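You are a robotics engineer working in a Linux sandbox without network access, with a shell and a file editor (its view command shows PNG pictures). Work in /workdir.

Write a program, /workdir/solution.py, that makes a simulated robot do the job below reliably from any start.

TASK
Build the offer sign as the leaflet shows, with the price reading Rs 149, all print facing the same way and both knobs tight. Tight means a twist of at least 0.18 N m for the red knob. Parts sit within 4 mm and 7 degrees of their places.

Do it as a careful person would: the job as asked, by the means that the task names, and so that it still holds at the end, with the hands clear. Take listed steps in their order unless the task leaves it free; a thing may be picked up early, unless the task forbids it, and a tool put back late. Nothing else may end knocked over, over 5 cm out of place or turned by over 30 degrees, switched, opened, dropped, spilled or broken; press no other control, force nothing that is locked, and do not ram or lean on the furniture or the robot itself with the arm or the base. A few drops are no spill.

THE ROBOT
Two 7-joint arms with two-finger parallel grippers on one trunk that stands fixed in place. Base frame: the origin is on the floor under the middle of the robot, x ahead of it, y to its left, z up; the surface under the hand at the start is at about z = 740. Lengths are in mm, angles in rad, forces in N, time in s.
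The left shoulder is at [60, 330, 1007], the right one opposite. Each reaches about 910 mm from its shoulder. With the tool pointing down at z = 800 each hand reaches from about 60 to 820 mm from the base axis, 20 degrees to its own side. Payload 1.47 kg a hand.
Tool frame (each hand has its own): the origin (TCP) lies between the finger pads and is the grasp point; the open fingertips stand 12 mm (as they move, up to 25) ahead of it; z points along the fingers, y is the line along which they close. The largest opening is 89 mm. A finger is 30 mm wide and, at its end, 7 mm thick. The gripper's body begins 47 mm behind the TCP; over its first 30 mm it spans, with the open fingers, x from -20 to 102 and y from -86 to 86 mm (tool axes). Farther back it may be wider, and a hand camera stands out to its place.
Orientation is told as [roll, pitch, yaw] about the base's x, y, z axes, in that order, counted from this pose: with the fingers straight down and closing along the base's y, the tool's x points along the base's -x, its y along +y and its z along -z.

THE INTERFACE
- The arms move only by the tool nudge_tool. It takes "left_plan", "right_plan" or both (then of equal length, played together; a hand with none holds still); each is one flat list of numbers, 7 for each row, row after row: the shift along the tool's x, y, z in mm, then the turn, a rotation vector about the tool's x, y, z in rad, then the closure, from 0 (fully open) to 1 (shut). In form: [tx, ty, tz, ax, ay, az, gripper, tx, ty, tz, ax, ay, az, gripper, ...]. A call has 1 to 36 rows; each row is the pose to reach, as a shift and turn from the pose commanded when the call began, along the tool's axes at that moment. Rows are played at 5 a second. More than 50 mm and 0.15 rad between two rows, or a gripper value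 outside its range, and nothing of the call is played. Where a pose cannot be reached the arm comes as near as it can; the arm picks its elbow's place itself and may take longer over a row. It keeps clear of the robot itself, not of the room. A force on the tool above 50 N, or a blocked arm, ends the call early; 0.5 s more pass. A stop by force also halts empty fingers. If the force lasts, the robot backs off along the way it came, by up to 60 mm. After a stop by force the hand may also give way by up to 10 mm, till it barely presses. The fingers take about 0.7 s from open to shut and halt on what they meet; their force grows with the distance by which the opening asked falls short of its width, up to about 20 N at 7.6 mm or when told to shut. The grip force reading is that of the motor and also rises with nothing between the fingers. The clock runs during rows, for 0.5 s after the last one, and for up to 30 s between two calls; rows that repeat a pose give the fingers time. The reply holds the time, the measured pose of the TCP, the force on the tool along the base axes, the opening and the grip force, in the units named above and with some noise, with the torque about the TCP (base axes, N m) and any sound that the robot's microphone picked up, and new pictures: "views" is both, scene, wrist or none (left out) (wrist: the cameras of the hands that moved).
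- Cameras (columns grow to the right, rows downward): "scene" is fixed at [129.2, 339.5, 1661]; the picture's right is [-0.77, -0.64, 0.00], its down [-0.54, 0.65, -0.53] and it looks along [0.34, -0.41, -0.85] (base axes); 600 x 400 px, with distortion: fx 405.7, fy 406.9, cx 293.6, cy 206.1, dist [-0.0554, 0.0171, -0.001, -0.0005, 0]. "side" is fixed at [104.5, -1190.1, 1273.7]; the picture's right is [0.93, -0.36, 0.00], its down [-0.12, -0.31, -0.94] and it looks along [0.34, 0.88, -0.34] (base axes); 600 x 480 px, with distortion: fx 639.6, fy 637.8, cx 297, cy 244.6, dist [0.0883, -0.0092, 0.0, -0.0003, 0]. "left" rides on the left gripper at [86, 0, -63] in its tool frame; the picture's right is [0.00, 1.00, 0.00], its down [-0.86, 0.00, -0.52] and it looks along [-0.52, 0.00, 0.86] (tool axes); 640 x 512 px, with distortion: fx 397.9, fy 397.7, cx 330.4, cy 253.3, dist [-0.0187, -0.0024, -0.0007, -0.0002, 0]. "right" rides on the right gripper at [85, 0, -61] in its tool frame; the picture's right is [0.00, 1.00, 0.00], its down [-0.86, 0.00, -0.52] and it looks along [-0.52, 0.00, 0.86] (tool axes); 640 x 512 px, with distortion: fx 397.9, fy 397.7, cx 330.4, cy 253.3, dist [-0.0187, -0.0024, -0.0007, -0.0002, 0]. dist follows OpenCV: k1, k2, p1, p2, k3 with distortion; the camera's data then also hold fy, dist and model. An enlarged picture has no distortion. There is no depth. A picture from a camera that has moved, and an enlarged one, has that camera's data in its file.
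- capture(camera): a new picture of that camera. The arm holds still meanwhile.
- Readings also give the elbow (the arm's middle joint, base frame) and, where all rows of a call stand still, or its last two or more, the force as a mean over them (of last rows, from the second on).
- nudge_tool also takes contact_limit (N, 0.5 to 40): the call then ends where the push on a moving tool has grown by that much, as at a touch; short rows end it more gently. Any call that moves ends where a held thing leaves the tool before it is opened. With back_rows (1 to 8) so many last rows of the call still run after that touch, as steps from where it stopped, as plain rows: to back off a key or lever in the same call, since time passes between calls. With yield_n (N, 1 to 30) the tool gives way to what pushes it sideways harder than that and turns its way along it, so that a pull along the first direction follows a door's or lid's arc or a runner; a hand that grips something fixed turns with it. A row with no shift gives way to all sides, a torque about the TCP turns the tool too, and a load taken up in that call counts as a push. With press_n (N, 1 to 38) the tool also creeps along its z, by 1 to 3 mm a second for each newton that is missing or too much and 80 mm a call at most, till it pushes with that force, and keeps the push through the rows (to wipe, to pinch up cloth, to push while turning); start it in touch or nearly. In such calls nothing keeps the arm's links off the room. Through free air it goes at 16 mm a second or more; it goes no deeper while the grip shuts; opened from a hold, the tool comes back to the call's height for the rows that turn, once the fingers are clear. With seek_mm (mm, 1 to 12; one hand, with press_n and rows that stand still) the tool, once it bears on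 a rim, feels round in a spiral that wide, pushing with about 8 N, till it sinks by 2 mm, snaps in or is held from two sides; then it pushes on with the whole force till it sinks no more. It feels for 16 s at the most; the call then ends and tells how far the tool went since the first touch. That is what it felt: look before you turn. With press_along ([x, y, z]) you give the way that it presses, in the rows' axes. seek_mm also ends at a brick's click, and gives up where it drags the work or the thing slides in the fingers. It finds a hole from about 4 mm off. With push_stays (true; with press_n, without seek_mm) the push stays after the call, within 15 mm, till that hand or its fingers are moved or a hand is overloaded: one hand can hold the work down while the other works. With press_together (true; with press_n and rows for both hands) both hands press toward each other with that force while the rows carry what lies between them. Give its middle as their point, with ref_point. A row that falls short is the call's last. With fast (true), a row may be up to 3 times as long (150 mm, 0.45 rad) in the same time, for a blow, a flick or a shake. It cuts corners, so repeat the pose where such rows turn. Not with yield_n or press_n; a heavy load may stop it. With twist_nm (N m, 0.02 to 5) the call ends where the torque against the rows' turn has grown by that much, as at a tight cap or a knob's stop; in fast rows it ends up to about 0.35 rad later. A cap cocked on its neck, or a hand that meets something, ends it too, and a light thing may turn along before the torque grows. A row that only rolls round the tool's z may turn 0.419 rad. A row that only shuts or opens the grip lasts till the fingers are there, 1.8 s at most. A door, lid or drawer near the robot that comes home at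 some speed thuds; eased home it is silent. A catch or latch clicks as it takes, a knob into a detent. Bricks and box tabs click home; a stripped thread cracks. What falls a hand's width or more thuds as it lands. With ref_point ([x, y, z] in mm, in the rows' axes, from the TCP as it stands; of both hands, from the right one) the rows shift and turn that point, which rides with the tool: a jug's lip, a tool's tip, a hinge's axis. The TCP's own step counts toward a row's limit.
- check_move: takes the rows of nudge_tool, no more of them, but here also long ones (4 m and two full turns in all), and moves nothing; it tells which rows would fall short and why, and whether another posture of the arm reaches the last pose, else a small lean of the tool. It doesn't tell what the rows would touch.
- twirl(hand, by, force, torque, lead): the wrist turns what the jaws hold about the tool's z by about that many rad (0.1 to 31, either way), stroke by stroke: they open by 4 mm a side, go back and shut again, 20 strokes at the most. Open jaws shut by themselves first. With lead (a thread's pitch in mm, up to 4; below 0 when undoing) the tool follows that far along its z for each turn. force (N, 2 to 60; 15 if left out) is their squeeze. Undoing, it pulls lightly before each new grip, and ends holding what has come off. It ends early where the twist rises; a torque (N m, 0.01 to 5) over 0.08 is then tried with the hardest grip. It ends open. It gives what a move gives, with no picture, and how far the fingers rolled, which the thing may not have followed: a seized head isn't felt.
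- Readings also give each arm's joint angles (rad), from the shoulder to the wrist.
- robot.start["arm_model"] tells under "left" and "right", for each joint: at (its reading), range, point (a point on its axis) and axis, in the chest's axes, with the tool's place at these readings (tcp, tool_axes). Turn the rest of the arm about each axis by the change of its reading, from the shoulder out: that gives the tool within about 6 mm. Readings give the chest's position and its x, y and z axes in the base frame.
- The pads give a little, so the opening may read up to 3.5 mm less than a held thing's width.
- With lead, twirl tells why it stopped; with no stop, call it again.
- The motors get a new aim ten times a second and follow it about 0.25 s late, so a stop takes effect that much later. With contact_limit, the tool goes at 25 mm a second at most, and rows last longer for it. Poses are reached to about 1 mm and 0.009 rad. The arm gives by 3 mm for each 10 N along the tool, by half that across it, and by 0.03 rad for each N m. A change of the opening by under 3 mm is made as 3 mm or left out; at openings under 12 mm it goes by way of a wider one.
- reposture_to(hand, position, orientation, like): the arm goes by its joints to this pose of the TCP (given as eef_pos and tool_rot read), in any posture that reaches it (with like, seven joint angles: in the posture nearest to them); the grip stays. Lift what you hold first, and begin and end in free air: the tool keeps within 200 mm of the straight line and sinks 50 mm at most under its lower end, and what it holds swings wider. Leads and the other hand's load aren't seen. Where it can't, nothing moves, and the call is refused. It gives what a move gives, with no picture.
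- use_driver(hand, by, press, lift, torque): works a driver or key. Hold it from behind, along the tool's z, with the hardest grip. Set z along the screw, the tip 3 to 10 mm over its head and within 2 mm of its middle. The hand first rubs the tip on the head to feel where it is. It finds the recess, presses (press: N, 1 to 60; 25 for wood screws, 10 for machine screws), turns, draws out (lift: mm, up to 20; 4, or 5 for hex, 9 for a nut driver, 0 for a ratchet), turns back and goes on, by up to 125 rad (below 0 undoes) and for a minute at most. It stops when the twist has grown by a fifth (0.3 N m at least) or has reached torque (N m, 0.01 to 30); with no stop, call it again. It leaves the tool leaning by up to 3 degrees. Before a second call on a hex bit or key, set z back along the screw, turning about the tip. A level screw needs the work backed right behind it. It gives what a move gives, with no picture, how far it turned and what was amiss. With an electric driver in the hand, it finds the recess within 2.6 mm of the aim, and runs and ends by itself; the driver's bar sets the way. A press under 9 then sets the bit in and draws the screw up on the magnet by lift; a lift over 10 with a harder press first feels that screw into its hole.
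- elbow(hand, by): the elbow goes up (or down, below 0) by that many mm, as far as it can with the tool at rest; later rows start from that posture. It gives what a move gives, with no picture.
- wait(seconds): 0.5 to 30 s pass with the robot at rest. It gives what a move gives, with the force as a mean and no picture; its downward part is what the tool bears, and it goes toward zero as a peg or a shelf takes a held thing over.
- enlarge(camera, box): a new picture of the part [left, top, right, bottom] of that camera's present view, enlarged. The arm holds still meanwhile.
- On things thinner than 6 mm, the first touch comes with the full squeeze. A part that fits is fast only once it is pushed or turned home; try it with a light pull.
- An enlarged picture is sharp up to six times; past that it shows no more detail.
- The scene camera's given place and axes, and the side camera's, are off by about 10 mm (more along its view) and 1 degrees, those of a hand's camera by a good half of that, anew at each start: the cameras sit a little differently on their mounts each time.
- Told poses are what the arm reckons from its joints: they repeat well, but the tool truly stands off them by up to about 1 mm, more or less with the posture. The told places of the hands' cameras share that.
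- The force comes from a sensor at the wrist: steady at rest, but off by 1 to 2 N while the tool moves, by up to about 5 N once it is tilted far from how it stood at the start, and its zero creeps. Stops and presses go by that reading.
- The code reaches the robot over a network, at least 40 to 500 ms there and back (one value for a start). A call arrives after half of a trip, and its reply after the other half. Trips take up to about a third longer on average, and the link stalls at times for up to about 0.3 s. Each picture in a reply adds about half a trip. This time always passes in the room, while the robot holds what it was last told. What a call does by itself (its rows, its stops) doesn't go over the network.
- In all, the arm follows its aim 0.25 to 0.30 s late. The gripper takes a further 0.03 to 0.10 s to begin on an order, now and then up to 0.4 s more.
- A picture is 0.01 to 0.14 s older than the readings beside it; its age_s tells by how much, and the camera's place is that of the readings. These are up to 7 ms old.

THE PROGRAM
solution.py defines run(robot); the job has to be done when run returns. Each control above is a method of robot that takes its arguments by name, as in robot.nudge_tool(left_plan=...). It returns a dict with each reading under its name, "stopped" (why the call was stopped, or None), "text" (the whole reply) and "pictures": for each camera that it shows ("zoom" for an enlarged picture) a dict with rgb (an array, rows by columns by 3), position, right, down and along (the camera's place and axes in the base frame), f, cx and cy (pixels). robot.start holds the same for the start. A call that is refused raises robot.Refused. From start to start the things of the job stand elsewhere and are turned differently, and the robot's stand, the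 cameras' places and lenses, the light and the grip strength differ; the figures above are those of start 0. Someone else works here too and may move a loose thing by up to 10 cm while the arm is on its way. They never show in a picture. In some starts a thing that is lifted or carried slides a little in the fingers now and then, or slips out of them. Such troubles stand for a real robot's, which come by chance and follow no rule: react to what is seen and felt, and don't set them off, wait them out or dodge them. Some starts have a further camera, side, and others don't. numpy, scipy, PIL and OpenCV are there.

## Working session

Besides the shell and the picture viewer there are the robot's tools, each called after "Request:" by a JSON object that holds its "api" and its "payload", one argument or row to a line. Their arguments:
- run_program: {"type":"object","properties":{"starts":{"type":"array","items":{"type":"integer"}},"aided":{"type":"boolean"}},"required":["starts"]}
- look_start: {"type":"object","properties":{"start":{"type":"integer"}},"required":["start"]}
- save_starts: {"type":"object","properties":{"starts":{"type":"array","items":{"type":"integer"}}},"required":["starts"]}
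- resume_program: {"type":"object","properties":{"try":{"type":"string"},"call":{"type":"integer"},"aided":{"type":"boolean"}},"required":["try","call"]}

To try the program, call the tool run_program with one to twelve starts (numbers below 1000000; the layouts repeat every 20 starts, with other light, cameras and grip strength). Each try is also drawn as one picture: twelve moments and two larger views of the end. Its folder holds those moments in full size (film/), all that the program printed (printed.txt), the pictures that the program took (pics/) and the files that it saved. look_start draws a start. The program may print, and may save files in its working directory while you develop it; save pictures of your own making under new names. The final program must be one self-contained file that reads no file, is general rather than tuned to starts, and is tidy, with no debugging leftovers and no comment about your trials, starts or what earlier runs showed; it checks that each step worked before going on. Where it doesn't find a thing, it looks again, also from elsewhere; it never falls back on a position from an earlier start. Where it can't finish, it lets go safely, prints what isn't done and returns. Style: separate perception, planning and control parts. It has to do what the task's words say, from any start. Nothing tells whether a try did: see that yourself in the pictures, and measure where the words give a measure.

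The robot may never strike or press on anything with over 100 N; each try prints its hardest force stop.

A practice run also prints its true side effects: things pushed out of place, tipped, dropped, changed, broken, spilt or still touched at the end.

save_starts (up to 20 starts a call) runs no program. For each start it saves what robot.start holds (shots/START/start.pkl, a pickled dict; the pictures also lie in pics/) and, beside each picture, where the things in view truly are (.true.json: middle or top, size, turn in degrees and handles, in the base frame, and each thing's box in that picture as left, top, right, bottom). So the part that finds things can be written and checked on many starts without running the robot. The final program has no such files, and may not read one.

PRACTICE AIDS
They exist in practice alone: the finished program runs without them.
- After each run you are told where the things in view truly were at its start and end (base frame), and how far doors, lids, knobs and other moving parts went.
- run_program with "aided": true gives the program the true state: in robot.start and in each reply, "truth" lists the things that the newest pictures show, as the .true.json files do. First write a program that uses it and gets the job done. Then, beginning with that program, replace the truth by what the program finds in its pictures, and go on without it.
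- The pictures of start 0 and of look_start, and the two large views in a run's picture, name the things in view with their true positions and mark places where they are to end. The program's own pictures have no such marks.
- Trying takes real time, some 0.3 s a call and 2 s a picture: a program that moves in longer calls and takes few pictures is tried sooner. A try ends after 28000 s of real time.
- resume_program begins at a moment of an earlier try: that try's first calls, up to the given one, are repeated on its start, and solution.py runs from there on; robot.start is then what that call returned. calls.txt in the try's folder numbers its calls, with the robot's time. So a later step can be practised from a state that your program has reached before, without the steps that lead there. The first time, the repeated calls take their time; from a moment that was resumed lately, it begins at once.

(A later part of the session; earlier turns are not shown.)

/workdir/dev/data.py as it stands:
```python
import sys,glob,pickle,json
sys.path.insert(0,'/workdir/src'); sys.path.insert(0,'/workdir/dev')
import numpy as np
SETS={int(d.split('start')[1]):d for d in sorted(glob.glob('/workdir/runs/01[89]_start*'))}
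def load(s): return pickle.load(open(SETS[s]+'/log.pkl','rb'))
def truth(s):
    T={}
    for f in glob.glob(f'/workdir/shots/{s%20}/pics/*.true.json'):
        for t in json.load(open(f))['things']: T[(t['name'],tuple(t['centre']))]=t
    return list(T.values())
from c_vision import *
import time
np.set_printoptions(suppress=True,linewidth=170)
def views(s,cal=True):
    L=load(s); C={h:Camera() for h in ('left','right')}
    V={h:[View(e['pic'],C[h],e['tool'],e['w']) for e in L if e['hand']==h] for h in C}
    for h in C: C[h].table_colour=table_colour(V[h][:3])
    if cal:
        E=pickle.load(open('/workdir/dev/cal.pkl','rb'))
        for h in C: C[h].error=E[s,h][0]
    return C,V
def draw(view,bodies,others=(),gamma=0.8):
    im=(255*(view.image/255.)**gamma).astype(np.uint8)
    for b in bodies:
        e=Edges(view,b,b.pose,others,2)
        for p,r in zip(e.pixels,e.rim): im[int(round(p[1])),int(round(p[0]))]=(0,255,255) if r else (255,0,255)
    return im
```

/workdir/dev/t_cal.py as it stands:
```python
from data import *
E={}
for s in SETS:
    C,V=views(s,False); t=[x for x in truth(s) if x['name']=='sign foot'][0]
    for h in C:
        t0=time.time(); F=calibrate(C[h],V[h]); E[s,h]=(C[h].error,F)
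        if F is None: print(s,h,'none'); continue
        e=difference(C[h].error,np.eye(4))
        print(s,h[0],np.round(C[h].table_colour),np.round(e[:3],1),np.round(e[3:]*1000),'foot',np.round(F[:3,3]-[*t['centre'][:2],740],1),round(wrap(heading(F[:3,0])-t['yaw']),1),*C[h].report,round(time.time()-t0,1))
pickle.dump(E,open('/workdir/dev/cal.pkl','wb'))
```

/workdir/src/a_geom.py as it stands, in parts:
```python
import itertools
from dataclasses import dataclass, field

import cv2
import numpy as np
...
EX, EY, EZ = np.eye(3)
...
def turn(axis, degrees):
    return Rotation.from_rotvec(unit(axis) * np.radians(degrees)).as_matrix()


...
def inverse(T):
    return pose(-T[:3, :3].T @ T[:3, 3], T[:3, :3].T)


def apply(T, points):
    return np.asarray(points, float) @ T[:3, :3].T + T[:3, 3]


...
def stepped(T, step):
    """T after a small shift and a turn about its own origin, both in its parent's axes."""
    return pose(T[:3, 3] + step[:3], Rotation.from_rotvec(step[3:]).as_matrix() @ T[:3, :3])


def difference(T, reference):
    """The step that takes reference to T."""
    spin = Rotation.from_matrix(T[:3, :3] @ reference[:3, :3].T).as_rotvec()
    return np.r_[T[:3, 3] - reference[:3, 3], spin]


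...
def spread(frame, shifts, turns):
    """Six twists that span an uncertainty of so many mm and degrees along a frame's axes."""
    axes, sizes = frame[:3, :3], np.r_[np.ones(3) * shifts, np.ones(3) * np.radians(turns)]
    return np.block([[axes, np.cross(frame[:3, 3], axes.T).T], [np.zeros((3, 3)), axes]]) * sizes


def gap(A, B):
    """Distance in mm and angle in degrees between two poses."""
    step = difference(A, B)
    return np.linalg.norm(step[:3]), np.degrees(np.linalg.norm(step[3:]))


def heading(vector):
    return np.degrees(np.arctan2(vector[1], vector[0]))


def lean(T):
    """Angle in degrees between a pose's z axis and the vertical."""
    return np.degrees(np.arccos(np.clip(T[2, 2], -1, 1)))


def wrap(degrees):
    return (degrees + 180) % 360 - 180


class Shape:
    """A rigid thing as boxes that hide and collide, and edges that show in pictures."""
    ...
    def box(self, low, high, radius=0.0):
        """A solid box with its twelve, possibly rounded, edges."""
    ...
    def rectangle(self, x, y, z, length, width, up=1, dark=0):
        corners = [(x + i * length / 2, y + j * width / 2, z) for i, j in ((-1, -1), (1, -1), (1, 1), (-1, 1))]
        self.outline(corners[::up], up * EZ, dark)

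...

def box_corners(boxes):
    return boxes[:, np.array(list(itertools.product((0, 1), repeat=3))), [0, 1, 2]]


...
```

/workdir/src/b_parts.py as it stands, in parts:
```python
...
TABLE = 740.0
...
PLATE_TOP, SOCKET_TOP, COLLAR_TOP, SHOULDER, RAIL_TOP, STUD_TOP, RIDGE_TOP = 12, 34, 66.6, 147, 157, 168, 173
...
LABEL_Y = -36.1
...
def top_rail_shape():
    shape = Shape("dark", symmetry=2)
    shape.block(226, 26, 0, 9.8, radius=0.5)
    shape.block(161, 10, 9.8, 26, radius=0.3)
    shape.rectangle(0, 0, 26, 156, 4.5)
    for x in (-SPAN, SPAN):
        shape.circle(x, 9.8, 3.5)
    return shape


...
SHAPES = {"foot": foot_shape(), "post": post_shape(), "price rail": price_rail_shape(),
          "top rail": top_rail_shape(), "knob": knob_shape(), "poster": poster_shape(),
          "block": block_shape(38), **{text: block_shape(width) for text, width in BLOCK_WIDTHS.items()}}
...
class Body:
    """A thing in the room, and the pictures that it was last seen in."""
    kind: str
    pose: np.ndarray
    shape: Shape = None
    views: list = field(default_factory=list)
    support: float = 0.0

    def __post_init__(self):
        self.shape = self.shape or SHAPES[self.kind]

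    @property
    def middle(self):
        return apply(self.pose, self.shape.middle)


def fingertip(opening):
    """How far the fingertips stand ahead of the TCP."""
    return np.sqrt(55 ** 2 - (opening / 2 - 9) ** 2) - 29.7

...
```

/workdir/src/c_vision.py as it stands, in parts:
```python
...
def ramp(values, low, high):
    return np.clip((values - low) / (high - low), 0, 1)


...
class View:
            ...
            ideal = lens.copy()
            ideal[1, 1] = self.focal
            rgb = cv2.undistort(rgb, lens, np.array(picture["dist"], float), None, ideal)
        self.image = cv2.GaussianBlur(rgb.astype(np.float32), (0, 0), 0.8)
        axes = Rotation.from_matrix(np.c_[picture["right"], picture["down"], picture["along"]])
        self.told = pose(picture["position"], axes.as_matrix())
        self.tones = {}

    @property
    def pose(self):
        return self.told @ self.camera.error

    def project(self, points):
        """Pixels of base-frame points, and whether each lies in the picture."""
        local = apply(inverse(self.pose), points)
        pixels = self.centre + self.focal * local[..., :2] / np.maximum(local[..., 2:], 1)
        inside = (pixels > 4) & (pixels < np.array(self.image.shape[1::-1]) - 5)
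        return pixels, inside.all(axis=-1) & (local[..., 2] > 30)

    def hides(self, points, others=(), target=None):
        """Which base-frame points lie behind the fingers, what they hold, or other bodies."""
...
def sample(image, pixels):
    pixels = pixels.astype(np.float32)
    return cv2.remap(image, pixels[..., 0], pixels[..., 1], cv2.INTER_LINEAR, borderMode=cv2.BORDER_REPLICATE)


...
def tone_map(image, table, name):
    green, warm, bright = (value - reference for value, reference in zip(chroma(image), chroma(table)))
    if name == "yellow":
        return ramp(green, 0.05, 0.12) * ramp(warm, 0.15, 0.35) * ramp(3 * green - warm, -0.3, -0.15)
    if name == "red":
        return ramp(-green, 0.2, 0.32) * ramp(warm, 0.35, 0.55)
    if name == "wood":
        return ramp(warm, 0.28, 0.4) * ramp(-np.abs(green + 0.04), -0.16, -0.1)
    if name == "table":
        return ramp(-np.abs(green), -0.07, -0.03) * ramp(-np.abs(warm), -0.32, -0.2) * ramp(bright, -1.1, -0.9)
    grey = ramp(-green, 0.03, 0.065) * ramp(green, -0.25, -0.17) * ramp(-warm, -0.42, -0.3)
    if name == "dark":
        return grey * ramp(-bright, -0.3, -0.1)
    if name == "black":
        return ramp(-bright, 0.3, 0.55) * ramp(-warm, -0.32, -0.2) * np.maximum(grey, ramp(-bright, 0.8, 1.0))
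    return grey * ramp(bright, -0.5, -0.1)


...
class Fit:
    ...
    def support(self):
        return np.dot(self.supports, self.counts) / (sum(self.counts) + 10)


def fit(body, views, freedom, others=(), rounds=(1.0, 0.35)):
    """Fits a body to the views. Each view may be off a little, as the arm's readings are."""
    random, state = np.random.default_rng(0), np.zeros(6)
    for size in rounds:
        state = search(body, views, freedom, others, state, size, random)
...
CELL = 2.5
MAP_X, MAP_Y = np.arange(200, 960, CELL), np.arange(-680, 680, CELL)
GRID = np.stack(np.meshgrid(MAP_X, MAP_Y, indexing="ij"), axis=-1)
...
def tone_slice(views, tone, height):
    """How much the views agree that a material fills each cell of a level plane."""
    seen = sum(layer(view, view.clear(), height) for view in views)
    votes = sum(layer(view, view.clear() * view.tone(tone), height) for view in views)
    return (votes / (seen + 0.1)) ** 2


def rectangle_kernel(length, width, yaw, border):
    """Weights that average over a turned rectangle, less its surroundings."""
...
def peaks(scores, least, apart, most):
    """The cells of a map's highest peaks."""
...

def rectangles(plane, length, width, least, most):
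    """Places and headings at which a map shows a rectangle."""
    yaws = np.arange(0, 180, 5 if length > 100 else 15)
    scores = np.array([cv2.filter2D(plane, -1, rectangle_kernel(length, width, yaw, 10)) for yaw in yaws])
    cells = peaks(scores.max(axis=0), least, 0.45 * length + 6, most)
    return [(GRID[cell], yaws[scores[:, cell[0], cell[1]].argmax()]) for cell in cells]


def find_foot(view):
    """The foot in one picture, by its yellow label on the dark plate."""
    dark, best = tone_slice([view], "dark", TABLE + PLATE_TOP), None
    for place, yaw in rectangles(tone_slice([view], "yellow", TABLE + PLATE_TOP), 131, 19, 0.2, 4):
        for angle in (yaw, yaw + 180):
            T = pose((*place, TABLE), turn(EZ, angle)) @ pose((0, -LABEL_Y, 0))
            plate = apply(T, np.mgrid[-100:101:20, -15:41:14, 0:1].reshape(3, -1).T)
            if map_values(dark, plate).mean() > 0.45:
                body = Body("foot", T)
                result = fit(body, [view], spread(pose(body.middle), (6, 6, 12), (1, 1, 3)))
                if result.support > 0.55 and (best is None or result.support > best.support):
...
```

```bash
cd /workdir/dev; python - <<'E'
s=open('../src/c_vision.py').read()
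s=s.replace('''    if name == "table":
        return ramp(-np.abs(green), -0.07, -0.03) * ramp(-np.abs(warm), -0.32, -0.2) * ramp(bright, -1.1, -0.9)
    grey = ramp(-green, 0.03, 0.065) * ramp(green, -0.25, -0.17) * ramp(-warm, -0.42, -0.3)
''','''    green = green - 0.04 * ramp(image.mean(axis=2), 205, 235)
    if name == "table":
        return ramp(-np.abs(green), -0.07, -0.03) * ramp(-np.abs(warm), -0.32, -0.2) * ramp(bright, -1.1, -0.9)
    grey = ramp(-green, 0.03, 0.065) * ramp(green, -0.25, -0.17) * ramp(-warm, -0.42, -0.3)
''')
open('../src/c_vision.py','w').write(s)
E
cp cal.pkl cal_truthinit.pkl; OMP_NUM_THREADS=1 python t_cal.py; python -c "
import pickle
st=pickle.load(open('/workdir/shots/0/start.pkl','rb'))
m=st['arm_model']['left']
print(m)"
```

```text
21 l [113. 130. 127.] [-1.9  3.2  9.3] [ 5.  6. -3.] foot [-0.4  0.7  0.3] 0.2 4 [1.1 1.8 3.4 1.9] 3.5
21 r [ 95. 108. 107.] [ 3.  -1.9 -4. ] [-9.  9. -7.] foot [ 0.7  1.1 -0.3] 0.0 4 [1.4 2.3 1.  1.6] 3.6
22 l [104. 127. 129.] [-0.7  3.6 -3.6] [  5.   0. -10.] foot [ 0.3 -1.1 -0.2] 0.0 6 [1.4 1.2 0.8 1.5 1.2 1. ] 3.6
22 r [101. 122. 123.] [0.1 3.1 2. ] [-3. -2. -1.] foot [-1.6  0.1 -0.1] 0.0 5 [1.3 1.4 1.1 1.3 1.2] 3.5
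25 l [ 99. 117. 111.] [ 0.  -4.1 -3.8] [ -2.   3. -13.] foot [0.5 1.4 0.4] 0.1 4 [1.  1.1 2.5 1.2] 3.6
25 r [124. 138. 129.] [-1.3  2.8 -5.9] [ 0. -4. -8.] foot [ 0.3 -0.1  0.3] 0.1 4 [0.6 0.8 2.  1. ] 3.3
26 l [102. 110. 101.] [-4.1  4.  12. ] [-5. -0. -3.] foot [0.2 1.2 1. ] -0.3 5 [2.5 2.1 1.3 2.5 1.7] 3.7
26 r [164. 167. 152.] [-0.9 -4.   2.9] [ 3.  6. -0.] foot [ 1.3 -1.5  0. ] -0.4 5 [1.5 2.  1.7 1.7 0.9] 3.5
27 l [106. 124. 120.] [-1.7  1.2 -4.6] [-1.  2. -1.] foot [2.3 0.7 0.7] 0.2 5 [1.9 1.6 1.8 2.3 1.1] 3.5
27 r [129. 132. 120.] [-5.2 -2.4 -8.2] [10.  5. -6.] foot [-0.1 -0.1 -0.1] 0.1 6 [1.8 2.1 0.7 1.3 0.7 0.7] 3.5
28 l [123. 145. 142.] [ 0.3 -1.2 -8.6] [ 5. -6. -3.] foot [ 1.8 -1.3  0.4] -0.5 4 [1.8 1.7 2.6 1.1] 3.4
28 r [111. 128. 129.] [ 0.3 -3.  -0.7] [-5. -3. -2.] foot [ 0.7 -1.6  0.2] -0.5 4 [1.1 0.6 0.5 0.6] 3.4
30 l [125. 142. 136.] [5.2 0.9 0.2] [ 4. -8.  2.] foot [-0.7  1.2  0.2] -0.0 4 [2.3 1.8 0.9 1.5] 3.6
30 r [123. 143. 139.] [-108.3    2.5   29.3] [-142.  371. -664.] foot [0.5 1.1 0.5] 42.5 5 [ 55.4 571.6  34.6  55.5  43.5] 3.7
31 l [111. 130. 124.] [ 1.1 -0.3 11. ] [-1.  3. -6.] foot [-1.2 -1.9  1. ] -0.6 4 [1.2 1.7 3.6 1.1] 3.6
31 r [132. 148. 142.] [-4.6 -4.   7.1] [-2.  9. -4.] foot [-0.6 -0.4 -1.4] -0.5 4 [ 1.6  2.  33.3  1.8] 3.7
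32 l [113. 139. 137.] [-1.4  0.4 -2.8] [-4. 10.  1.] foot [1.2 1.4 0.8] 0.0 4 [1.7 1.5 3.5 1.3] 3.7
32 r [123. 152. 154.] [-0.9 -3.8  1.4] [-5.  0.  5.] foot [ 0.4 -0.2  0.3] -0.1 6 [1.2 1.2 0.6 1.6 0.5 0.7] 3.6
33 l [109. 121. 115.] [ 0.3  3.  -0.3] [ -5. -10.   1.] foot [1.2 0.7 0.8] -0.0 4 [1.1 0.8 3.3 1.9] 3.4
33 r [161. 179. 169.] [-61.4  21.9  -0.1] [  -5.  194. -610.] foot [ 1.4 -0.7 -0. ] 36.4 5 [118.4 291.5   3.1  59.4   7.5] 3.6
34 l [78. 95. 94.] [1.7 4.2 2.3] [  1.  -0. -17.] foot [-0.5 -1.4  0.7] 0.3 6 [ 1.2 35.1  2.5  1.6  2.1  1.6] 3.9
34 r [148. 154. 135.] [-2.9  0.3 -4.3] [ -8.   7. -12.] foot [ 0.6 -0.9  0.3] 0.1 5 [1.3 1.3 0.6 1.4 1.8] 3.7
35 l [114. 125. 122.] [-2.7 -1.4 -6.7] [ -6.  -1. -10.] foot [-0.7  1.6  0. ] 0.3 6 [ 1.8 45.5  1.9  2.5  1.3  1.1] 4.0
35 r [121. 146. 152.] [-5.3  2.   7.9] [-14.  -8.   4.] foot [0.8 1.2 0.3] -0.5 4 [1.4 1.  1.5 0.9] 3.7
37 l [107. 120. 112.] [-0.1  2.4  2.7] [-1.  0. -2.] foot [-2.3  0.7  0.7] -0.3 6 [2.1 1.  1.4 1.  2.3 2. ] 3.8
37 r [134. 150. 142.] [ 2.3 -1.3 -0.2] [-13.   1.  -0.] foot [-0.6  1.6 -0. ] -0.5 4 [1.7 1.4 0.7 0.9] 3.6
39 l [ 90. 107. 106.] [-2.  -2.3  9.5] [-4. -0.  3.] foot [ 0.1 -1.5  0.2] -0.2 6 [1.  1.6 2.  1.8 0.7 1.1] 3.9
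39 r [133. 158. 159.] [ 2.2  2.5 -5. ] [-11.   3.  -6.] foot [-1.5  0.3  0.4] -0.3 5 [1.8 1.6 0.9 3.2 1.3] 3.7
{'at': [0.76061, -0.30107, -0.11903, 2.00486, -0.03508, 1.43466, -2.48901], 'range': [[-3.05433, 3.05433], [-2.02458, 2.05949], [-3.05433, 3.05433], [-0.05236, 3.15905], [-3.05433, 3.05433], [-1.65806, 3.10669], [-3.05433, 3.05433]], 'point': [[60.0, 330.0, 0.0], [60.0, 330.0, 0.0], [-2.9, 389.9, 279.8], [37.4, 360.1, 295.3], [317.2, 150.1, 325.9], [317.2, 150.1, 325.9], [377.7, 103.9, 229.0]], 'axis': [[0.0, 0.0, -1.0], [0.6893, 0.7245, 0.0], [0.2148, -0.2044, -0.955], [0.6023, 0.7975, -0.0352], [-0.7879, 0.601, 0.1346], [0.6064, 0.7951, -0.0004], [-0.0007, 0.0011, 1.0]], 'slides': [False, False, False, False, False, False, False], 'tcp': [377.8, 103.8, 79.2], 'tool_axes': [[-1.0, -0.001, -0.0007], [-0.001, 1.0, -0.0011], [0.0007, -0.0011, -1.0]]}
```

```bash
cd /workdir/src; python - <<'E'
s=open('c_vision.py').read()
a=s.index('def rectangles(')
s=s[:a]+'''def rectangles(plane, length, width, least, most):
    """Places and headings at which a map shows a rectangle."""
    rows, columns = np.nonzero(plane > least)
    if not len(rows):
        return []
    crop = np.s_[max(rows.min() - 8, 0):rows.max() + 9, max(columns.min() - 8, 0):columns.max() + 9]
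    yaws = np.arange(0, 180, 5 if length > 100 else 15 if length > width else 180)
    scores = np.array([cv2.filter2D(plane[crop], -1, rectangle_kernel(length, width, yaw, 10),
                                    borderType=cv2.BORDER_CONSTANT) for yaw in yaws])
    cells = peaks(scores.max(axis=0), least, 0.45 * length + 6, most)
    return [(GRID[crop][cell], yaws[scores[:, cell[0], cell[1]].argmax()]) for cell in cells]


def map_values(plane, points):
    cells = (np.asarray(points)[..., :2] - (MAP_X[0], MAP_Y[0])) / CELL + 0.5
    cells = np.clip(cells, 0, np.array(plane.shape) - 1).astype(int)
    return plane[cells[..., 0], cells[..., 1]]
'''
open('c_vision.py','w').write(s)
E
cat > d_find.py <<'E'
from c_vision import *

# =============================================================================
# Perception: the foot, and the cameras' places on the hands
# =============================================================================


def level(T, height=TABLE):
    """The upright pose at T's place and heading."""
    return pose((*T[:2, 3], height), turn(EZ, heading(T[:3, 0])))


def foot_sightings(view):
    """Fits of the foot to one picture, wherever it shows a yellow label on a dark plate."""
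    dark, found = tone_slice([view], "dark", TABLE + PLATE_TOP), []
    for place, yaw in rectangles(tone_slice([view], "yellow", TABLE + PLATE_TOP), 131, 19, 0.25, 4):
        for angle in (yaw, yaw + 180):
            T = pose((*place, TABLE), turn(EZ, angle)) @ pose((0, -LABEL_Y, 0))
            plate = apply(T, np.mgrid[-100:101:20, -15:41:14, 0:1].reshape(3, -1).T)
            if map_values(dark, plate).mean() > 0.45:
                body = Body("foot", T)
                result = fit(body, [view], spread(pose(body.middle), (6, 6, 12), (1, 1, 3)))
                if result.support > 0.6 and abs(result.pose[2, 3] - TABLE) < 25 and lean(result.pose) < 4:
                    found.append((view, result))
    return found


def agreeing(sightings):
    """The best-supported group of sightings that put the foot in one place."""
    groups = [[other for other in sightings if np.all(np.less(gap(other[1].pose, one.pose), (32, 6)))]
              for _, one in sightings]
    return max(groups, key=lambda group: sum(result.support ** 4 for _, result in group), default=[])


def calibrate(camera, sightings):
    """Works out how a camera really sits on its hand. Returns the foot's pose, or None if the views disagree."""
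    records = []
    for view, result in sightings:
        frame = spread(result.pose, 1, np.degrees(1))
        doubt = np.linalg.inv(frame.T @ result.information @ frame + np.diag([1e-3] * 3 + [100] * 3))
        doubt += np.diag([0.3] * 3 + [0.001] * 3) ** 2
        records.append((view.told, inverse(view.pose) @ result.pose, np.linalg.cholesky(np.linalg.inv(doubt)).T))

    def misfit(x):
        error, foot = stepped(np.eye(4), x[:6]), stepped(guess, x[6:])
        terms = [weight @ difference(inverse(foot) @ told @ error @ seen, np.eye(4)) for told, seen, weight in records]
        return np.concatenate([x / ([10] * 3 + [0.02] * 3 + [50, 50, 1, 0.002, 0.002, 0.2]), *terms])

    while len(records) >= 3:
        guess = level(records[-1][0] @ records[-1][1])
        x = least_squares(misfit, np.zeros(12), loss="soft_l1", f_scale=2, x_scale=([1] * 3 + [0.003] * 3) * 2).x
        misses = np.linalg.norm(misfit(x)[12:].reshape(-1, 6), axis=1)
        if misses.max() < 6:
            camera.error = stepped(np.eye(4), x[:6])
            return level(stepped(guess, x[6:]))
        del records[misses.argmax()]
    return None


# =============================================================================
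# Perception: finding loose parts
# =============================================================================

ROLLS = [turn(EX, angle) for angle in (0, 40, -40, 90, -90, 180)]
FLAT = [turn(EZ, way) @ turn(EX, 90 - rise) for way in (90, -90) for rise in (0, 30)]
# For each kind: the tone, height, length and width of what shows from above, and the attitudes that show so.
OUTLINES = {
    "price rail": [("red", 16, 226, 26, ROLLS)],
    "top rail": [("black", 16, 226, 26, ROLLS)],
    "knob": [("red", 16, 25, 25, [np.eye(3), turn(EX, 180)]),
             ("red", 22, 26, 14, [turn(EX, 90), turn(EX, -90)])],
    "block": [("white", 65, 38, 20, [np.eye(3), turn(EX, 180)]),
              ("white", 20, 58, 38, FLAT),
              ("white", 37, 58, 20, [turn(EY, 90), turn(EY, -90)])],
}


def resting(shape, rotation, place, floor):
    """The pose in which a shape with this attitude has its middle over the place and rests on the floor."""
    middle = rotation @ shape.middle
    return pose((*(place[:2] - middle[:2]), floor - (shape.corners @ rotation[2]).min()), rotation)


def best_views(body, views, others, count):
    """The views that show most of a body, and largest."""
    points = apply(body.pose, body.shape.core)
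    merits = []
    for view in views:
        inside = view.project(points)[1]
        share = (inside & ~view.hides(points, others, body)).mean() if inside.any() else 0
        merits.append((share > 0.3) * share ** 2 / np.linalg.norm(body.middle - view.pose[:3, 3]))
    return [views[k] for k in np.argsort(merits)[::-1][:count] if merits[k] > 0]


def tone_share(body, views, others):
    """How much of a body the views show in its own colour."""
    if body.shape.tone is None:
        return 1.0
    points, values = apply(body.pose, body.shape.core), [np.zeros(1)]
    for view in views:
        pixels, inside = view.project(points)
        values.append(sample(view.tone(body.shape.tone), pixels[None])[0][inside & ~view.hides(points, others, body)])
    return np.concatenate(values).mean()


def refitted(body, views, others, shifts, turns, rounds=(1.0, 0.35)):
    """A copy of a body that is fitted to the views, free by so much along and about its own axes."""
    result = fit(body, views, spread(pose(body.middle, body.pose[:3, :3]), shifts, turns), [
        other for other in others if other is not body], rounds)
    copy = Body(body.kind, result.pose, body.shape, list(views))
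    copy.support = result.support * ramp(tone_share(copy, views, [o for o in others if o is not body]), 0.2, 0.65)
    return copy


def best_guess(guesses, views, others):
    """Fits each guess roughly and the better ones closely, and returns the best."""
    views = best_views(guesses[0], views, others, 4)
    if len(views) < 2:
        return None
    turns = (14, 4, 4) if "rail" in guesses[0].kind else (10, 10, 10)
    rough = sorted((refitted(guess, views[:3], others, 5, turns, (1.0,)) for guess in guesses), key=lambda b: -b.support)
    close = [refitted(body, views, others, 2, np.divide(turns, 3)) for body in rough[:2] if body.support > 0.25]
    return max(close, key=lambda body: body.support, default=None)


def detect(kind, views, others):
    found = []
    for tone, height, length, width, attitudes in OUTLINES[kind]:
        for place, yaw in rectangles(tone_slice(views, tone, TABLE + height), length, width, 0.3, 8):
            guesses = [Body(kind, resting(SHAPES[kind], turn(EZ, yaw) @ attitude, place, TABLE + 6))
                       for attitude in attitudes]
            body = best_guess(guesses, views, others)
            if body:
                found.append(body)
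    return found
E
python - <<'E'
s=open('a_geom.py').read()
s=s.replace('''    @property
    def middle(self):
        return (self.boxes.min''','''    @cached_property
    def core(self):
        """Points that lie well inside."""
        return np.vstack([lattice(low + np.minimum(3, (high - low) / 2), high - np.minimum(3, (high - low) / 2), 10)
                          for low, high in self.boxes])

    @cached_property
    def middle(self):
        return (self.boxes.min''').replace('''    @property
    def corners''','''    @cached_property
    def corners''').replace('''def box_corners(boxes):''','''def lattice(low, high, spacing):
    """Evenly spread points that fill a box."""
    lines = [np.linspace(a, b, int(np.ceil((b - a) / spacing)) + 1) for a, b in zip(low, high)]
    return np.stack(np.meshgrid(*lines, indexing="ij"), axis=-1).reshape(-1, len(lines))


def box_corners(boxes):''').replace("from dataclasses import dataclass, field\n","from dataclasses import dataclass, field\nfrom functools import cached_property\n")
open('a_geom.py','w').write(s)
s=open('b_parts.py').read()
s=s.replace('Shape("dark", symmetry=2)','Shape("black", symmetry=2)')
open('b_parts.py','w').write(s)
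E
cd ../dev; sed -i 's/from c_vision import \*/from d_find import */' data.py
cat > t_cal.py <<'E'
from data import *
E={}
for s in SETS:
    C,V=views(s,False); t=[x for x in truth(s) if x['name']=='sign foot'][0]
    for h in C:
        t0=time.time(); S=[x for v in V[h] for x in foot_sightings(v)]; A=agreeing(S); F=calibrate(C[h],A); E[s,h]=(C[h].error,F)
        if F is None: print(s,h,'none'); continue
        e=difference(C[h].error,np.eye(4))
        print(s,h[0],np.round(e[:3],1),np.round(e[3:]*1000),'foot',np.round(F[:3,3]-[*t['centre'][:2],740],1),round(wrap(heading(F[:3,0])-t['yaw']),1),len(S),len(A),np.round([r.support for v,r in S],2),round(time.time()-t0,1))
pickle.dump(E,open('/workdir/dev/cal.pkl','wb'))
E
OMP_NUM_THREADS=1 python t_cal.py
cat > t_det.py <<'E'
from data import *
NAMES={'price rail':'red price rail','top rail':'black top rail','knob':'red knob','block':'price block','post':'sign post','poster':'offer poster'}
E=pickle.load(open('/workdir/dev/cal.pkl','rb'))
kind=sys.argv[1]; out={}
for s in ([int(a) for a in sys.argv[2:]] or SETS):
    C,V=views(s); W=V['left']+V['right']; TT=[t for t in truth(s) if NAMES[kind] in t['name'] and 'tray' not in t['name']]
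    t0=time.time(); found=detect(kind,W,[Body('foot',E[s,'left'][1])]); t0=time.time()-t0
    line=[]; false=[]
    for b in sorted(found,key=lambda b:-b.support):
        t=min(TT,key=lambda t:np.linalg.norm(b.middle-t['centre'])); d=b.middle-t['centre']
        if np.linalg.norm(d)<12: line.append('%s %.2f [%.1f %.1f %.1f] y%.0f t%.0f/%d'%(t['name'][:4],b.support,*d,(heading(b.pose[:3,0])-t['yaw']+45)%90-45 if kind!='knob' else 0,lean(b.pose),t['tilt']))
        else: false.append('%.2f'%b.support+('@%d,%d,%d'%tuple(b.middle) if b.support>0.5 else ''))
    print(s,'%.1fs'%t0,' | '.join(line),'FALSE',*false[:4])
E
(OMP_NUM_THREADS=1 python t_det.py 'price rail' > /tmp/a.txt 2>&1 & OMP_NUM_THREADS=1 python t_det.py 'top rail' > /tmp/b.txt 2>&1; wait; cat /tmp/a.txt /tmp/b.txt)
```

```text
21 l [-1.9  3.2  9.3] [ 5.  6. -3.] foot [-0.4  0.7  0. ] 0.2 4 4 [0.77 0.91 0.86 0.89] 1.5
21 r [ 3.  -1.9 -4. ] [-9.  9. -7.] foot [0.7 1.1 0. ] 0.0 4 4 [0.8  0.78 0.87 0.9 ] 1.3
22 l [-0.7  3.6 -3.6] [  5.   0. -10.] foot [ 0.3 -1.1  0. ] 0.0 6 6 [0.8  0.88 0.72 0.92 0.79 0.91] 1.3
22 r [0.1 3.1 2. ] [-3. -2. -1.] foot [-1.6  0.1  0. ] 0.0 5 5 [0.81 0.71 0.92 0.77 0.91] 1.3
25 l [ 0.  -4.1 -3.8] [ -2.   3. -13.] foot [0.5 1.4 0. ] 0.1 4 4 [0.83 0.89 0.85 0.91] 1.2
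25 r [-1.3  2.8 -5.9] [ 0. -4. -8.] foot [ 0.3 -0.1  0. ] 0.1 4 4 [0.85 0.92 0.88 0.87] 1.3
26 l [-4.1  4.  12. ] [-5. -0. -3.] foot [0.2 1.2 0. ] -0.3 5 5 [0.8  0.81 0.86 0.86 0.82] 1.3
26 r [-0.9 -4.   2.9] [ 3.  6. -0.] foot [ 1.3 -1.5  0. ] -0.4 5 5 [0.81 0.7  0.88 0.81 0.78] 1.2
27 l [-1.7  1.2 -4.6] [-1.  2. -1.] foot [2.3 0.7 0. ] 0.2 5 5 [0.87 0.79 0.89 0.89 0.9 ] 1.4
27 r [-5.2 -2.4 -8.2] [10.  5. -6.] foot [-0.1 -0.1  0. ] 0.1 6 6 [0.78 0.88 0.74 0.92 0.85 0.8 ] 1.4
28 l [ 0.3 -1.2 -8.6] [ 5. -6. -3.] foot [ 1.8 -1.3  0. ] -0.5 4 4 [0.87 0.9  0.88 0.84] 1.0
28 r [ 0.3 -3.  -0.7] [-5. -3. -2.] foot [ 0.7 -1.6  0. ] -0.5 4 4 [0.75 0.84 0.88 0.78] 1.2
30 l [5.2 0.9 0.2] [ 4. -8.  2.] foot [-0.7  1.2  0. ] -0.0 4 4 [0.9  0.88 0.89 0.89] 1.1
30 r [0.4 5.6 7.4] [-10.   2.  -5.] foot [ 0.5 -0.2  0. ] -0.2 4 4 [0.85 0.8  0.84 0.77] 1.3
31 l [ 1.1 -0.3 11. ] [-1.  3. -6.] foot [-1.2 -1.9  0. ] -0.6 4 4 [0.84 0.89 0.82 0.82] 1.3
31 r [-3.9 -4.3  5.1] [-4.  7. -0.] foot [-0.1 -0.7  0. ] -0.7 3 3 [0.86 0.88 0.82] 1.0
32 l [-1.4  0.4 -2.8] [-4. 10.  1.] foot [1.2 1.4 0. ] 0.0 4 4 [0.82 0.92 0.89 0.85] 1.0
32 r [-0.9 -3.8  1.4] [-5.  0.  5.] foot [ 0.4 -0.2  0. ] -0.1 6 6 [0.84 0.81 0.85 0.9  0.88 0.84] 1.4
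33 l [ 0.3  3.  -0.3] [ -5. -10.   1.] foot [1.2 0.7 0. ] -0.0 4 4 [0.79 0.8  0.84 0.9 ] 1.2
33 r [-4.   2.2 -6.7] [  1.  -7. -11.] foot [ 1.  -0.3  0. ] 0.1 4 4 [0.82 0.91 0.86 0.83] 1.4
34 l [1.2 4.  2.6] [ -0.   1. -16.] foot [-0.3 -1.6  0. ] 0.3 6 6 [0.82 0.62 0.74 0.91 0.88 0.91] 1.5
34 r [-2.9  0.3 -4.3] [ -8.   7. -12.] foot [ 0.6 -0.9  0. ] 0.1 5 5 [0.8  0.73 0.86 0.81 0.87] 1.4
35 l [-2.3 -2.  -7. ] [-7. -1. -4.] foot [-0.9  1.9  0. ] -0.1 6 5 [0.83 0.61 0.78 0.87 0.79 0.79] 1.5
35 r [-5.3  2.   7.9] [-14.  -8.   4.] foot [0.8 1.2 0. ] -0.5 4 4 [0.72 0.82 0.77 0.76] 1.3
37 l [-0.1  2.4  2.7] [-1.  0. -2.] foot [-2.3  0.7  0. ] -0.3 6 6 [0.77 0.69 0.75 0.81 0.84 0.75] 1.6
37 r [ 2.3 -1.3 -0.2] [-13.   1.  -0.] foot [-0.6  1.6  0. ] -0.5 4 4 [0.84 0.9  0.82 0.82] 1.4
39 l [-2.3 -2.5  9.5] [-5.  0.  4.] foot [ 0.1 -1.4  0. ] -0.3 5 5 [0.82 0.83 0.85 0.85 0.87] 1.5
39 r [ 2.2  2.5 -5. ] [-11.   3.  -6.] foot [-1.5  0.3  0. ] -0.3 5 5 [0.83 0.68 0.91 0.84 0.76] 1.3
21 1.6s red  0.91 [-1.9 0.1 0.4] y0 t0/0 FALSE 0.35 0.34
22 1.9s red  0.81 [0.8 -1.3 0.3] y-0 t175/3 FALSE 0.38 0.32
25 1.9s red  0.92 [0.6 1.6 0.3] y1 t0/0 FALSE 0.38
26 1.8s red  0.90 [-0.3 1.6 0.9] y-0 t178/1 FALSE 0.34 0.34
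27 2.1s red  0.93 [1.3 1.0 0.8] y0 t38/37 FALSE 0.46 0.36
28 1.5s red  0.93 [1.7 -1.2 0.8] y-0 t177/2 FALSE 0.38
30 1.9s red  0.84 [-1.1 1.3 0.3] y0 t172/9 FALSE 0.58@337,350,760 0.21
31 1.7s red  0.91 [-1.2 -1.9 0.8] y0 t173/10 FALSE 0.60@476,469,765 0.51@686,477,760
32 2.2s red  0.89 [0.2 0.9 0.7] y-0 t169/11 FALSE 0.33 0.27
33 2.1s red  0.94 [0.3 0.5 1.0] y-0 t0/0 FALSE 0.36 0.35
34 1.9s red  0.96 [-1.0 -0.9 1.1] y0 t8/8 FALSE 0.57@518,470,751 0.36
35 1.2s red  0.87 [-1.9 1.1 -0.2] y0 t180/0 FALSE
37 0.9s red  0.83 [-2.8 0.7 1.8] y0 t1/0 FALSE
39 2.0s red  0.85 [-0.7 -1.8 -0.5] y-0 t179/0 FALSE 0.46 0.33
21 3.2s blac 0.85 [-1.1 0.1 -0.0] y1 t0/0 FALSE 0.36 0.29 0.20
22 2.4s blac 0.85 [0.5 0.2 -1.1] y-0 t5/6 FALSE 0.43
25 5.4s blac 0.71 [0.8 1.1 0.5] y0 t0/0 FALSE 0.71@906,-166,753 0.61@205,-98,762 0.58@205,10,762 0.48
26 4.4s blac 0.71 [0.5 0.6 -0.2] y-0 t34/34 FALSE 0.38 0.38 0.31
27 2.0s  FALSE 0.86@554,289,752 0.46
28 1.9s blac 0.81 [1.5 -1.3 0.7] y-0 t0/0 FALSE 0.31
30 1.9s blac 0.83 [-1.5 1.8 0.6] y-0 t0/0 FALSE 0.59@316,261,752
31 3.8s blac 0.82 [-1.1 -1.3 1.0] y0 t0/0 FALSE 0.59@311,113,752 0.59@314,6,758 0.40
32 2.9s  FALSE 0.92@655,99,748 0.38 0.25
33 2.3s  FALSE 0.80@616,225,751 0.52@845,-157,749 0.22
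34 2.6s blac 0.77 [0.0 -0.7 0.7] y0 t3/2 FALSE 0.47 0.35
35 2.0s blac 0.77 [-1.9 1.4 -0.3] y0 t0/0 FALSE 0.31
37 2.9s blac 0.78 [-2.7 0.9 1.3] y0 t0/0 FALSE 0.46 0.36
39 2.2s  FALSE 0.84@547,338,751 0.44
```

```bash
cd /workdir/src; python - <<'E'
s=open('c_vision.py').read()
s=s.replace('''        return np.dot(self.supports, self.counts) / (sum(self.counts) + 10)
''','''        return np.dot(self.supports, self.counts) / (sum(self.counts) + 10)

    @property
    def evidence(self):
        """Edges borne out, less those that are missing."""
        return np.dot(np.subtract(self.supports, 0.5), self.counts)
''')
open('c_vision.py','w').write(s)
s=open('b_parts.py').read()
s=s.replace('''    support: float = 0.0
''','''    support: float = 0.0
    evidence: float = 0.0
''').replace('''        return apply(self.pose, self.shape.middle)
''','''        return apply(self.pose, self.shape.middle)

    @property
    def bottom(self):
        return apply(self.pose, self.shape.corners)[:, 2].min()
''')
open('b_parts.py','w').write(s)
s=open('d_find.py').read()
a=s.index('def refitted'); b=s.index('def detect')
s=s[:a]+'''def refitted(body, views, others, shifts, turns, rounds=(1.0, 0.35)):
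    """A copy of a body that is fitted to the views, free by so much along and about its own axes."""
    others = [other for other in others if other is not body]
    result = fit(body, views, spread(pose(body.middle, body.pose[:3, :3]), shifts, turns), others, rounds)
    copy = Body(body.kind, result.pose, body.shape, list(views))
    share = ramp(tone_share(copy, views, others), 0.2, 0.65)
    copy.support, copy.evidence = share * result.support, share * result.evidence
    return copy


def best_guess(guesses, views, others):
    """Fits each guess roughly and the better ones closely, and returns the best that rests on something."""
    views = best_views(guesses[0], views, others, 4)
    if len(views) < 2:
        return None
    turns = np.array((12, 4, 4) if "rail" in guesses[0].kind else (10, 10, 10))
    bodies = guesses
    for shifts, share, rounds, keep in ((5, 1, (1.0,), 3), (2, 0.4, (1.0, 0.35), 1)):
        bodies = [refitted(body, views, others, shifts, share * turns, rounds) for body in bodies]
        bodies = [body for body in bodies if body.support > 0.3 and -4 < body.bottom - TABLE < 30]
        bodies = sorted(bodies, key=lambda body: -body.evidence)[:keep]
    return bodies[0] if bodies else None


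'''+s[b:]
s=s.replace('''            guesses = [Body(kind, resting(SHAPES[kind], turn(EZ, yaw) @ attitude, place, TABLE + 6))
                       for attitude in attitudes]''','''            guesses = [Body(kind, resting(SHAPES[kind], turn(EZ, yaw) @ attitude, place, TABLE + floor))
                       for attitude in attitudes for floor in ((2, 14) if attitude[2, 2] == 1 and length > 100 else (5,))]''')
open('d_find.py','w').write(s)
E
cd ../dev; (OMP_NUM_THREADS=1 python t_det.py 'price rail' > /tmp/a.txt 2>&1 & OMP_NUM_THREADS=1 python t_det.py 'top rail' > /tmp/b.txt 2>&1; wait; cat /tmp/a.txt /tmp/b.txt);  (OMP_NUM_THREADS=1 python t_det.py 'knob' > /tmp/a.txt 2>&1 & OMP_NUM_THREADS=1 python t_det.py 'block' 22 25 26 33 35 39 > /tmp/b.txt 2>&1; wait; cat /tmp/a.txt /tmp/b.txt)
```

```text
21 2.5s red  0.91 [-1.9 0.1 0.4] y0 t0/0 FALSE 0.34 0.31
22 2.2s red  0.80 [0.3 -1.7 0.8] y-0 t3/3 FALSE 0.36
25 2.4s red  0.92 [0.6 1.6 0.3] y1 t0/0 FALSE 0.37
26 2.4s red  0.90 [-0.5 1.6 0.7] y-0 t2/1 FALSE 0.34 0.33
27 2.2s red  0.93 [1.3 1.0 0.8] y0 t38/37 FALSE 0.45 0.37
28 1.8s red  0.92 [1.5 -1.3 0.7] y-0 t3/2 FALSE 0.41
30 2.3s red  0.83 [-0.9 1.2 0.4] y0 t8/9 FALSE 0.58@337,350,760
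31 2.1s red  0.90 [-1.4 -1.8 0.5] y0 t8/10 FALSE 0.60@476,469,765 0.54@685,477,760
32 2.1s red  0.88 [0.6 0.8 0.7] y-0 t11/11 FALSE 0.33
33 2.6s red  0.94 [0.3 0.5 1.3] y-0 t0/0 FALSE 0.36 0.34
34 2.1s red  0.96 [-1.0 -0.9 1.1] y0 t8/8 FALSE 0.48 0.36
35 1.5s red  0.86 [-1.5 1.0 -0.0] y0 t0/0 FALSE
37 1.1s red  0.83 [-2.7 0.7 1.8] y0 t1/0 FALSE
39 2.2s red  0.85 [-0.3 -1.9 -0.5] y-0 t1/0 FALSE 0.46 0.32
21 3.8s blac 0.85 [-1.0 0.1 -0.0] y1 t0/0 FALSE 0.37
22 2.7s blac 0.85 [0.2 0.2 -0.8] y-0 t5/6 FALSE 0.45
25 7.7s blac 0.71 [0.8 1.1 0.5] y0 t0/0 FALSE 0.68@901,-166,757 0.59@204,-97,760 0.57@204,10,760 0.55@203,-209,758
26 4.8s blac 0.72 [0.5 0.6 -0.3] y-0 t33/34 FALSE 0.38 0.33
27 1.8s blac 0.81 [1.4 1.0 0.5] y0 t1/0 FALSE
28 2.2s blac 0.81 [1.5 -1.3 0.7] y-0 t0/0 FALSE 0.31
30 2.3s blac 0.83 [-1.5 1.8 0.6] y-0 t0/0 FALSE 0.59@316,261,753
31 4.7s blac 0.82 [-1.1 -1.2 0.8] y0 t0/0 FALSE 0.59@314,9,757 0.56@310,-155,759 0.48
32 3.9s blac 0.87 [1.2 0.3 0.4] y0 t3/3 FALSE 0.39
33 3.6s blac 0.80 [0.7 1.4 0.6] y-0 t2/2 FALSE 0.51@845,-163,750
34 3.6s blac 0.76 [-0.2 -0.7 1.0] y0 t2/2 FALSE 0.43 0.36
35 2.7s blac 0.77 [-1.9 1.4 -0.3] y0 t0/0 FALSE
37 3.8s blac 0.78 [-2.7 0.9 1.3] y0 t0/0 FALSE 0.43 0.36
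39 3.1s blac 0.82 [-0.9 -1.6 -0.6] y-0 t0/0 FALSE 0.34
21 1.5s red  0.86 [-0.1 0.8 -0.4] y0 t2/0 | red  0.84 [0.6 0.7 -0.2] y0 t1/0 | red  0.59 [-1.4 2.9 6.1] y0 t100/0 | red  0.53 [0.8 1.5 2.8] y0 t98/0 FALSE 0.53@556,317,761 0.45 0.45 0.44
22 1.8s red  0.79 [-1.1 0.8 0.4] y0 t0/0 | red  0.76 [-0.5 1.2 -0.6] y0 t1/0 | red  0.52 [-2.6 -0.1 3.8] y0 t112/0 | red  0.48 [0.7 1.9 3.3] y0 t111/0 FALSE 0.60@470,390,755 0.49 0.49 0.47
25 1.8s red  0.84 [1.3 0.0 0.1] y0 t1/0 | red  0.81 [1.1 0.6 0.5] y0 t0/0 | red  0.47 [3.0 0.8 3.8] y0 t107/0 | red  0.38 [1.4 -0.8 -0.1] y0 t96/0 FALSE 0.53@611,276,760 0.52@813,-344,758 0.51@740,-371,760 0.46
26 1.8s red  0.81 [0.6 -1.7 -0.1] y0 t1/0 | red  0.76 [0.9 -1.6 0.1] y0 t1/0 | red  0.49 [1.0 -1.6 2.0] y0 t96/0 | red  0.48 [-0.4 -3.8 2.4] y0 t95/0 FALSE 0.48 0.47 0.46 0.45
27 1.6s red  0.75 [0.2 -0.3 -0.6] y0 t1/0 | red  0.58 [1.9 -0.4 -0.4] y0 t1/0 | red  0.43 [-0.1 -0.3 3.2] y0 t92/0 | red  0.35 [-0.4 -1.4 1.9] y0 t108/0 FALSE 0.54@832,-321,759 0.52@907,-290,759 0.47 0.46
28 1.6s red  0.81 [0.4 -1.6 0.1] y0 t2/0 | red  0.80 [-0.3 -1.3 0.0] y0 t1/0 | red  0.46 [0.9 -0.9 3.6] y0 t105/0 | red  0.32 [0.8 -3.2 -0.5] y0 t104/0 FALSE 0.57@867,-371,755 0.47 0.46 0.43
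30 1.9s red  0.84 [-0.6 0.3 0.2] y0 t1/0 | red  0.83 [-0.2 0.2 0.4] y0 t0/0 | red  0.43 [0.5 0.0 3.2] y0 t104/0 | red  0.41 [0.7 0.7 4.3] y0 t98/0 FALSE 0.54@545,338,762 0.51@337,349,760 0.40 0.40
31 1.7s red  0.81 [-0.9 -0.5 0.5] y0 t1/0 | red  0.75 [-1.1 -1.6 -0.3] y0 t1/0 | red  0.38 [4.3 0.7 3.2] y0 t92/0 | red  0.36 [0.5 -1.1 2.3] y0 t72/0 FALSE 0.64@865,-321,757 0.56@688,477,757 0.55@884,-262,758 0.54@477,470,764
32 2.0s red  0.82 [0.2 -0.9 0.3] y0 t2/0 | red  0.66 [0.4 -0.0 0.2] y0 t0/0 | red  0.42 [1.8 -0.2 2.0] y0 t78/0 | red  0.39 [0.2 -0.4 1.8] y0 t104/0 FALSE 0.50 0.48 0.45 0.44
33 2.3s red  0.82 [2.3 -0.3 0.8] y0 t1/0 | red  0.80 [1.7 -0.2 1.2] y0 t0/0 | red  0.49 [2.8 0.6 4.6] y0 t105/0 | red  0.38 [3.8 -1.0 1.7] y0 t104/0 FALSE 0.52@673,307,760 0.42 0.42 0.42
34 1.6s red  0.80 [-0.1 -0.3 -1.1] y0 t1/0 | red  0.78 [-0.3 -0.7 0.4] y0 t1/0 | red  0.54 [-1.2 -1.2 2.3] y0 t107/0 | red  0.48 [-0.9 -1.1 1.9] y0 t81/0 FALSE 0.48 0.45 0.44 0.41
35 1.9s red  0.81 [0.6 1.0 -1.2] y0 t2/0 | red  0.70 [0.0 1.0 0.1] y0 t2/0 | red  0.56 [-1.2 0.5 2.1] y0 t108/0 | red  0.43 [1.3 0.2 0.2] y0 t102/0 FALSE 0.47 0.46 0.45 0.39
37 2.2s red  0.85 [-1.1 2.1 1.1] y0 t1/0 | red  0.85 [-1.1 2.2 -0.5] y0 t1/0 | red  0.49 [-2.8 -0.1 1.3] y0 t68/0 | red  0.46 [-1.5 1.8 3.3] y0 t109/0 FALSE 0.52@513,446,764 0.50@943,-315,753 0.50 0.47
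39 2.4s red  0.83 [-2.1 -0.1 0.0] y0 t1/0 | red  0.82 [-1.5 -0.4 1.2] y0 t1/0 | red  0.52 [0.1 -0.1 4.5] y0 t118/0 | red  0.45 [-3.0 -0.6 2.6] y0 t107/0 FALSE 0.53@919,-247,758 0.50 0.49 0.47
22 5.5s seve 0.83 [-0.8 0.5 -0.6] y-0 t1/0 | four 0.81 [-0.8 0.8 -1.1] y-1 t0/0 | five 0.72 [-1.0 1.4 -0.3] y-0 t1/0 | nine 0.67 [0.0 0.6 0.2] y3 t2/0 | rupe 0.64 [-0.6 1.8 1.0] y0 t7/0 | one  0.47 [1.5 -0.6 -0.9] y8 t6/0 FALSE 0.37 0.35 0.35 0.35
25 3.8s nine 0.82 [1.1 1.6 0.7] y-0 t0/0 | five 0.78 [0.8 1.1 0.0] y-2 t1/0 | rupe 0.77 [0.6 -2.1 0.2] y-1 t1/0 | seve 0.76 [1.1 1.0 0.2] y-1 t0/0 | four 0.71 [1.7 0.3 0.2] y0 t90/90 | rupe 0.68 [0.7 -0.3 1.1] y-1 t4/0 | one  0.51 [0.4 -0.8 0.2] y-3 t9/0 | seve 0.45 [1.0 -3.5 -10.0] y24 t97/0 FALSE 0.58@848,-261,774 0.51@850,-265,763 0.48 0.40
26 4.1s four 0.72 [1.1 -1.6 0.7] y-1 t89/90 | seve 0.50 [2.0 -1.4 -0.3] y1 t1/0 | rupe 0.47 [3.4 0.4 -2.4] y3 t1/0 | nine 0.46 [1.2 -1.0 9.0] y1 t179/0 | five 0.44 [1.6 -1.7 0.2] y2 t2/0 | one  0.38 [2.1 -4.4 -0.9] y-1 t1/0 FALSE 0.43 0.41 0.38
33 4.1s nine 0.78 [1.5 0.6 1.1] y-0 t1/0 | four 0.76 [2.5 1.3 2.9] y0 t1/0 | five 0.74 [3.0 0.9 1.7] y0 t3/0 | seve 0.69 [1.4 0.5 3.2] y1 t1/0 | rupe 0.68 [1.9 3.4 2.7] y0 t1/0 | rupe 0.68 [1.9 1.9 3.6] y-0 t3/0 | one  0.53 [0.7 -2.5 2.3] y-2 t1/0 FALSE 0.45 0.39 0.39 0.36
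35 3.2s four 0.79 [0.3 -0.3 0.8] y-1 t58/60 | seve 0.69 [1.2 0.4 -0.3] y-1 t1/0 | five 0.66 [1.3 0.6 -0.7] y1 t2/0 | one  0.56 [2.6 4.4 -1.3] y-1 t0/0 | nine 0.50 [0.6 1.1 -1.4] y-0 t1/0 | rupe 0.49 [4.1 -4.6 -2.2] y-3 t6/0 | four 0.44 [2.2 3.2 -3.4] y29 t94/60 FALSE
39 3.9s seve 0.78 [-1.1 -0.9 -0.5] y-1 t2/0 | four 0.78 [-1.3 -0.7 -0.6] y-2 t4/4 | nine 0.71 [-1.2 -1.0 0.6] y-1 t1/0 | five 0.65 [-2.1 0.4 10.3] y-1 t179/0 | one  0.59 [-1.0 -3.8 4.7] y-1 t179/0 | rupe 0.58 [-1.3 -0.1 -2.1] y0 t7/0 FALSE 0.41 0.40 0.39 0.37
```

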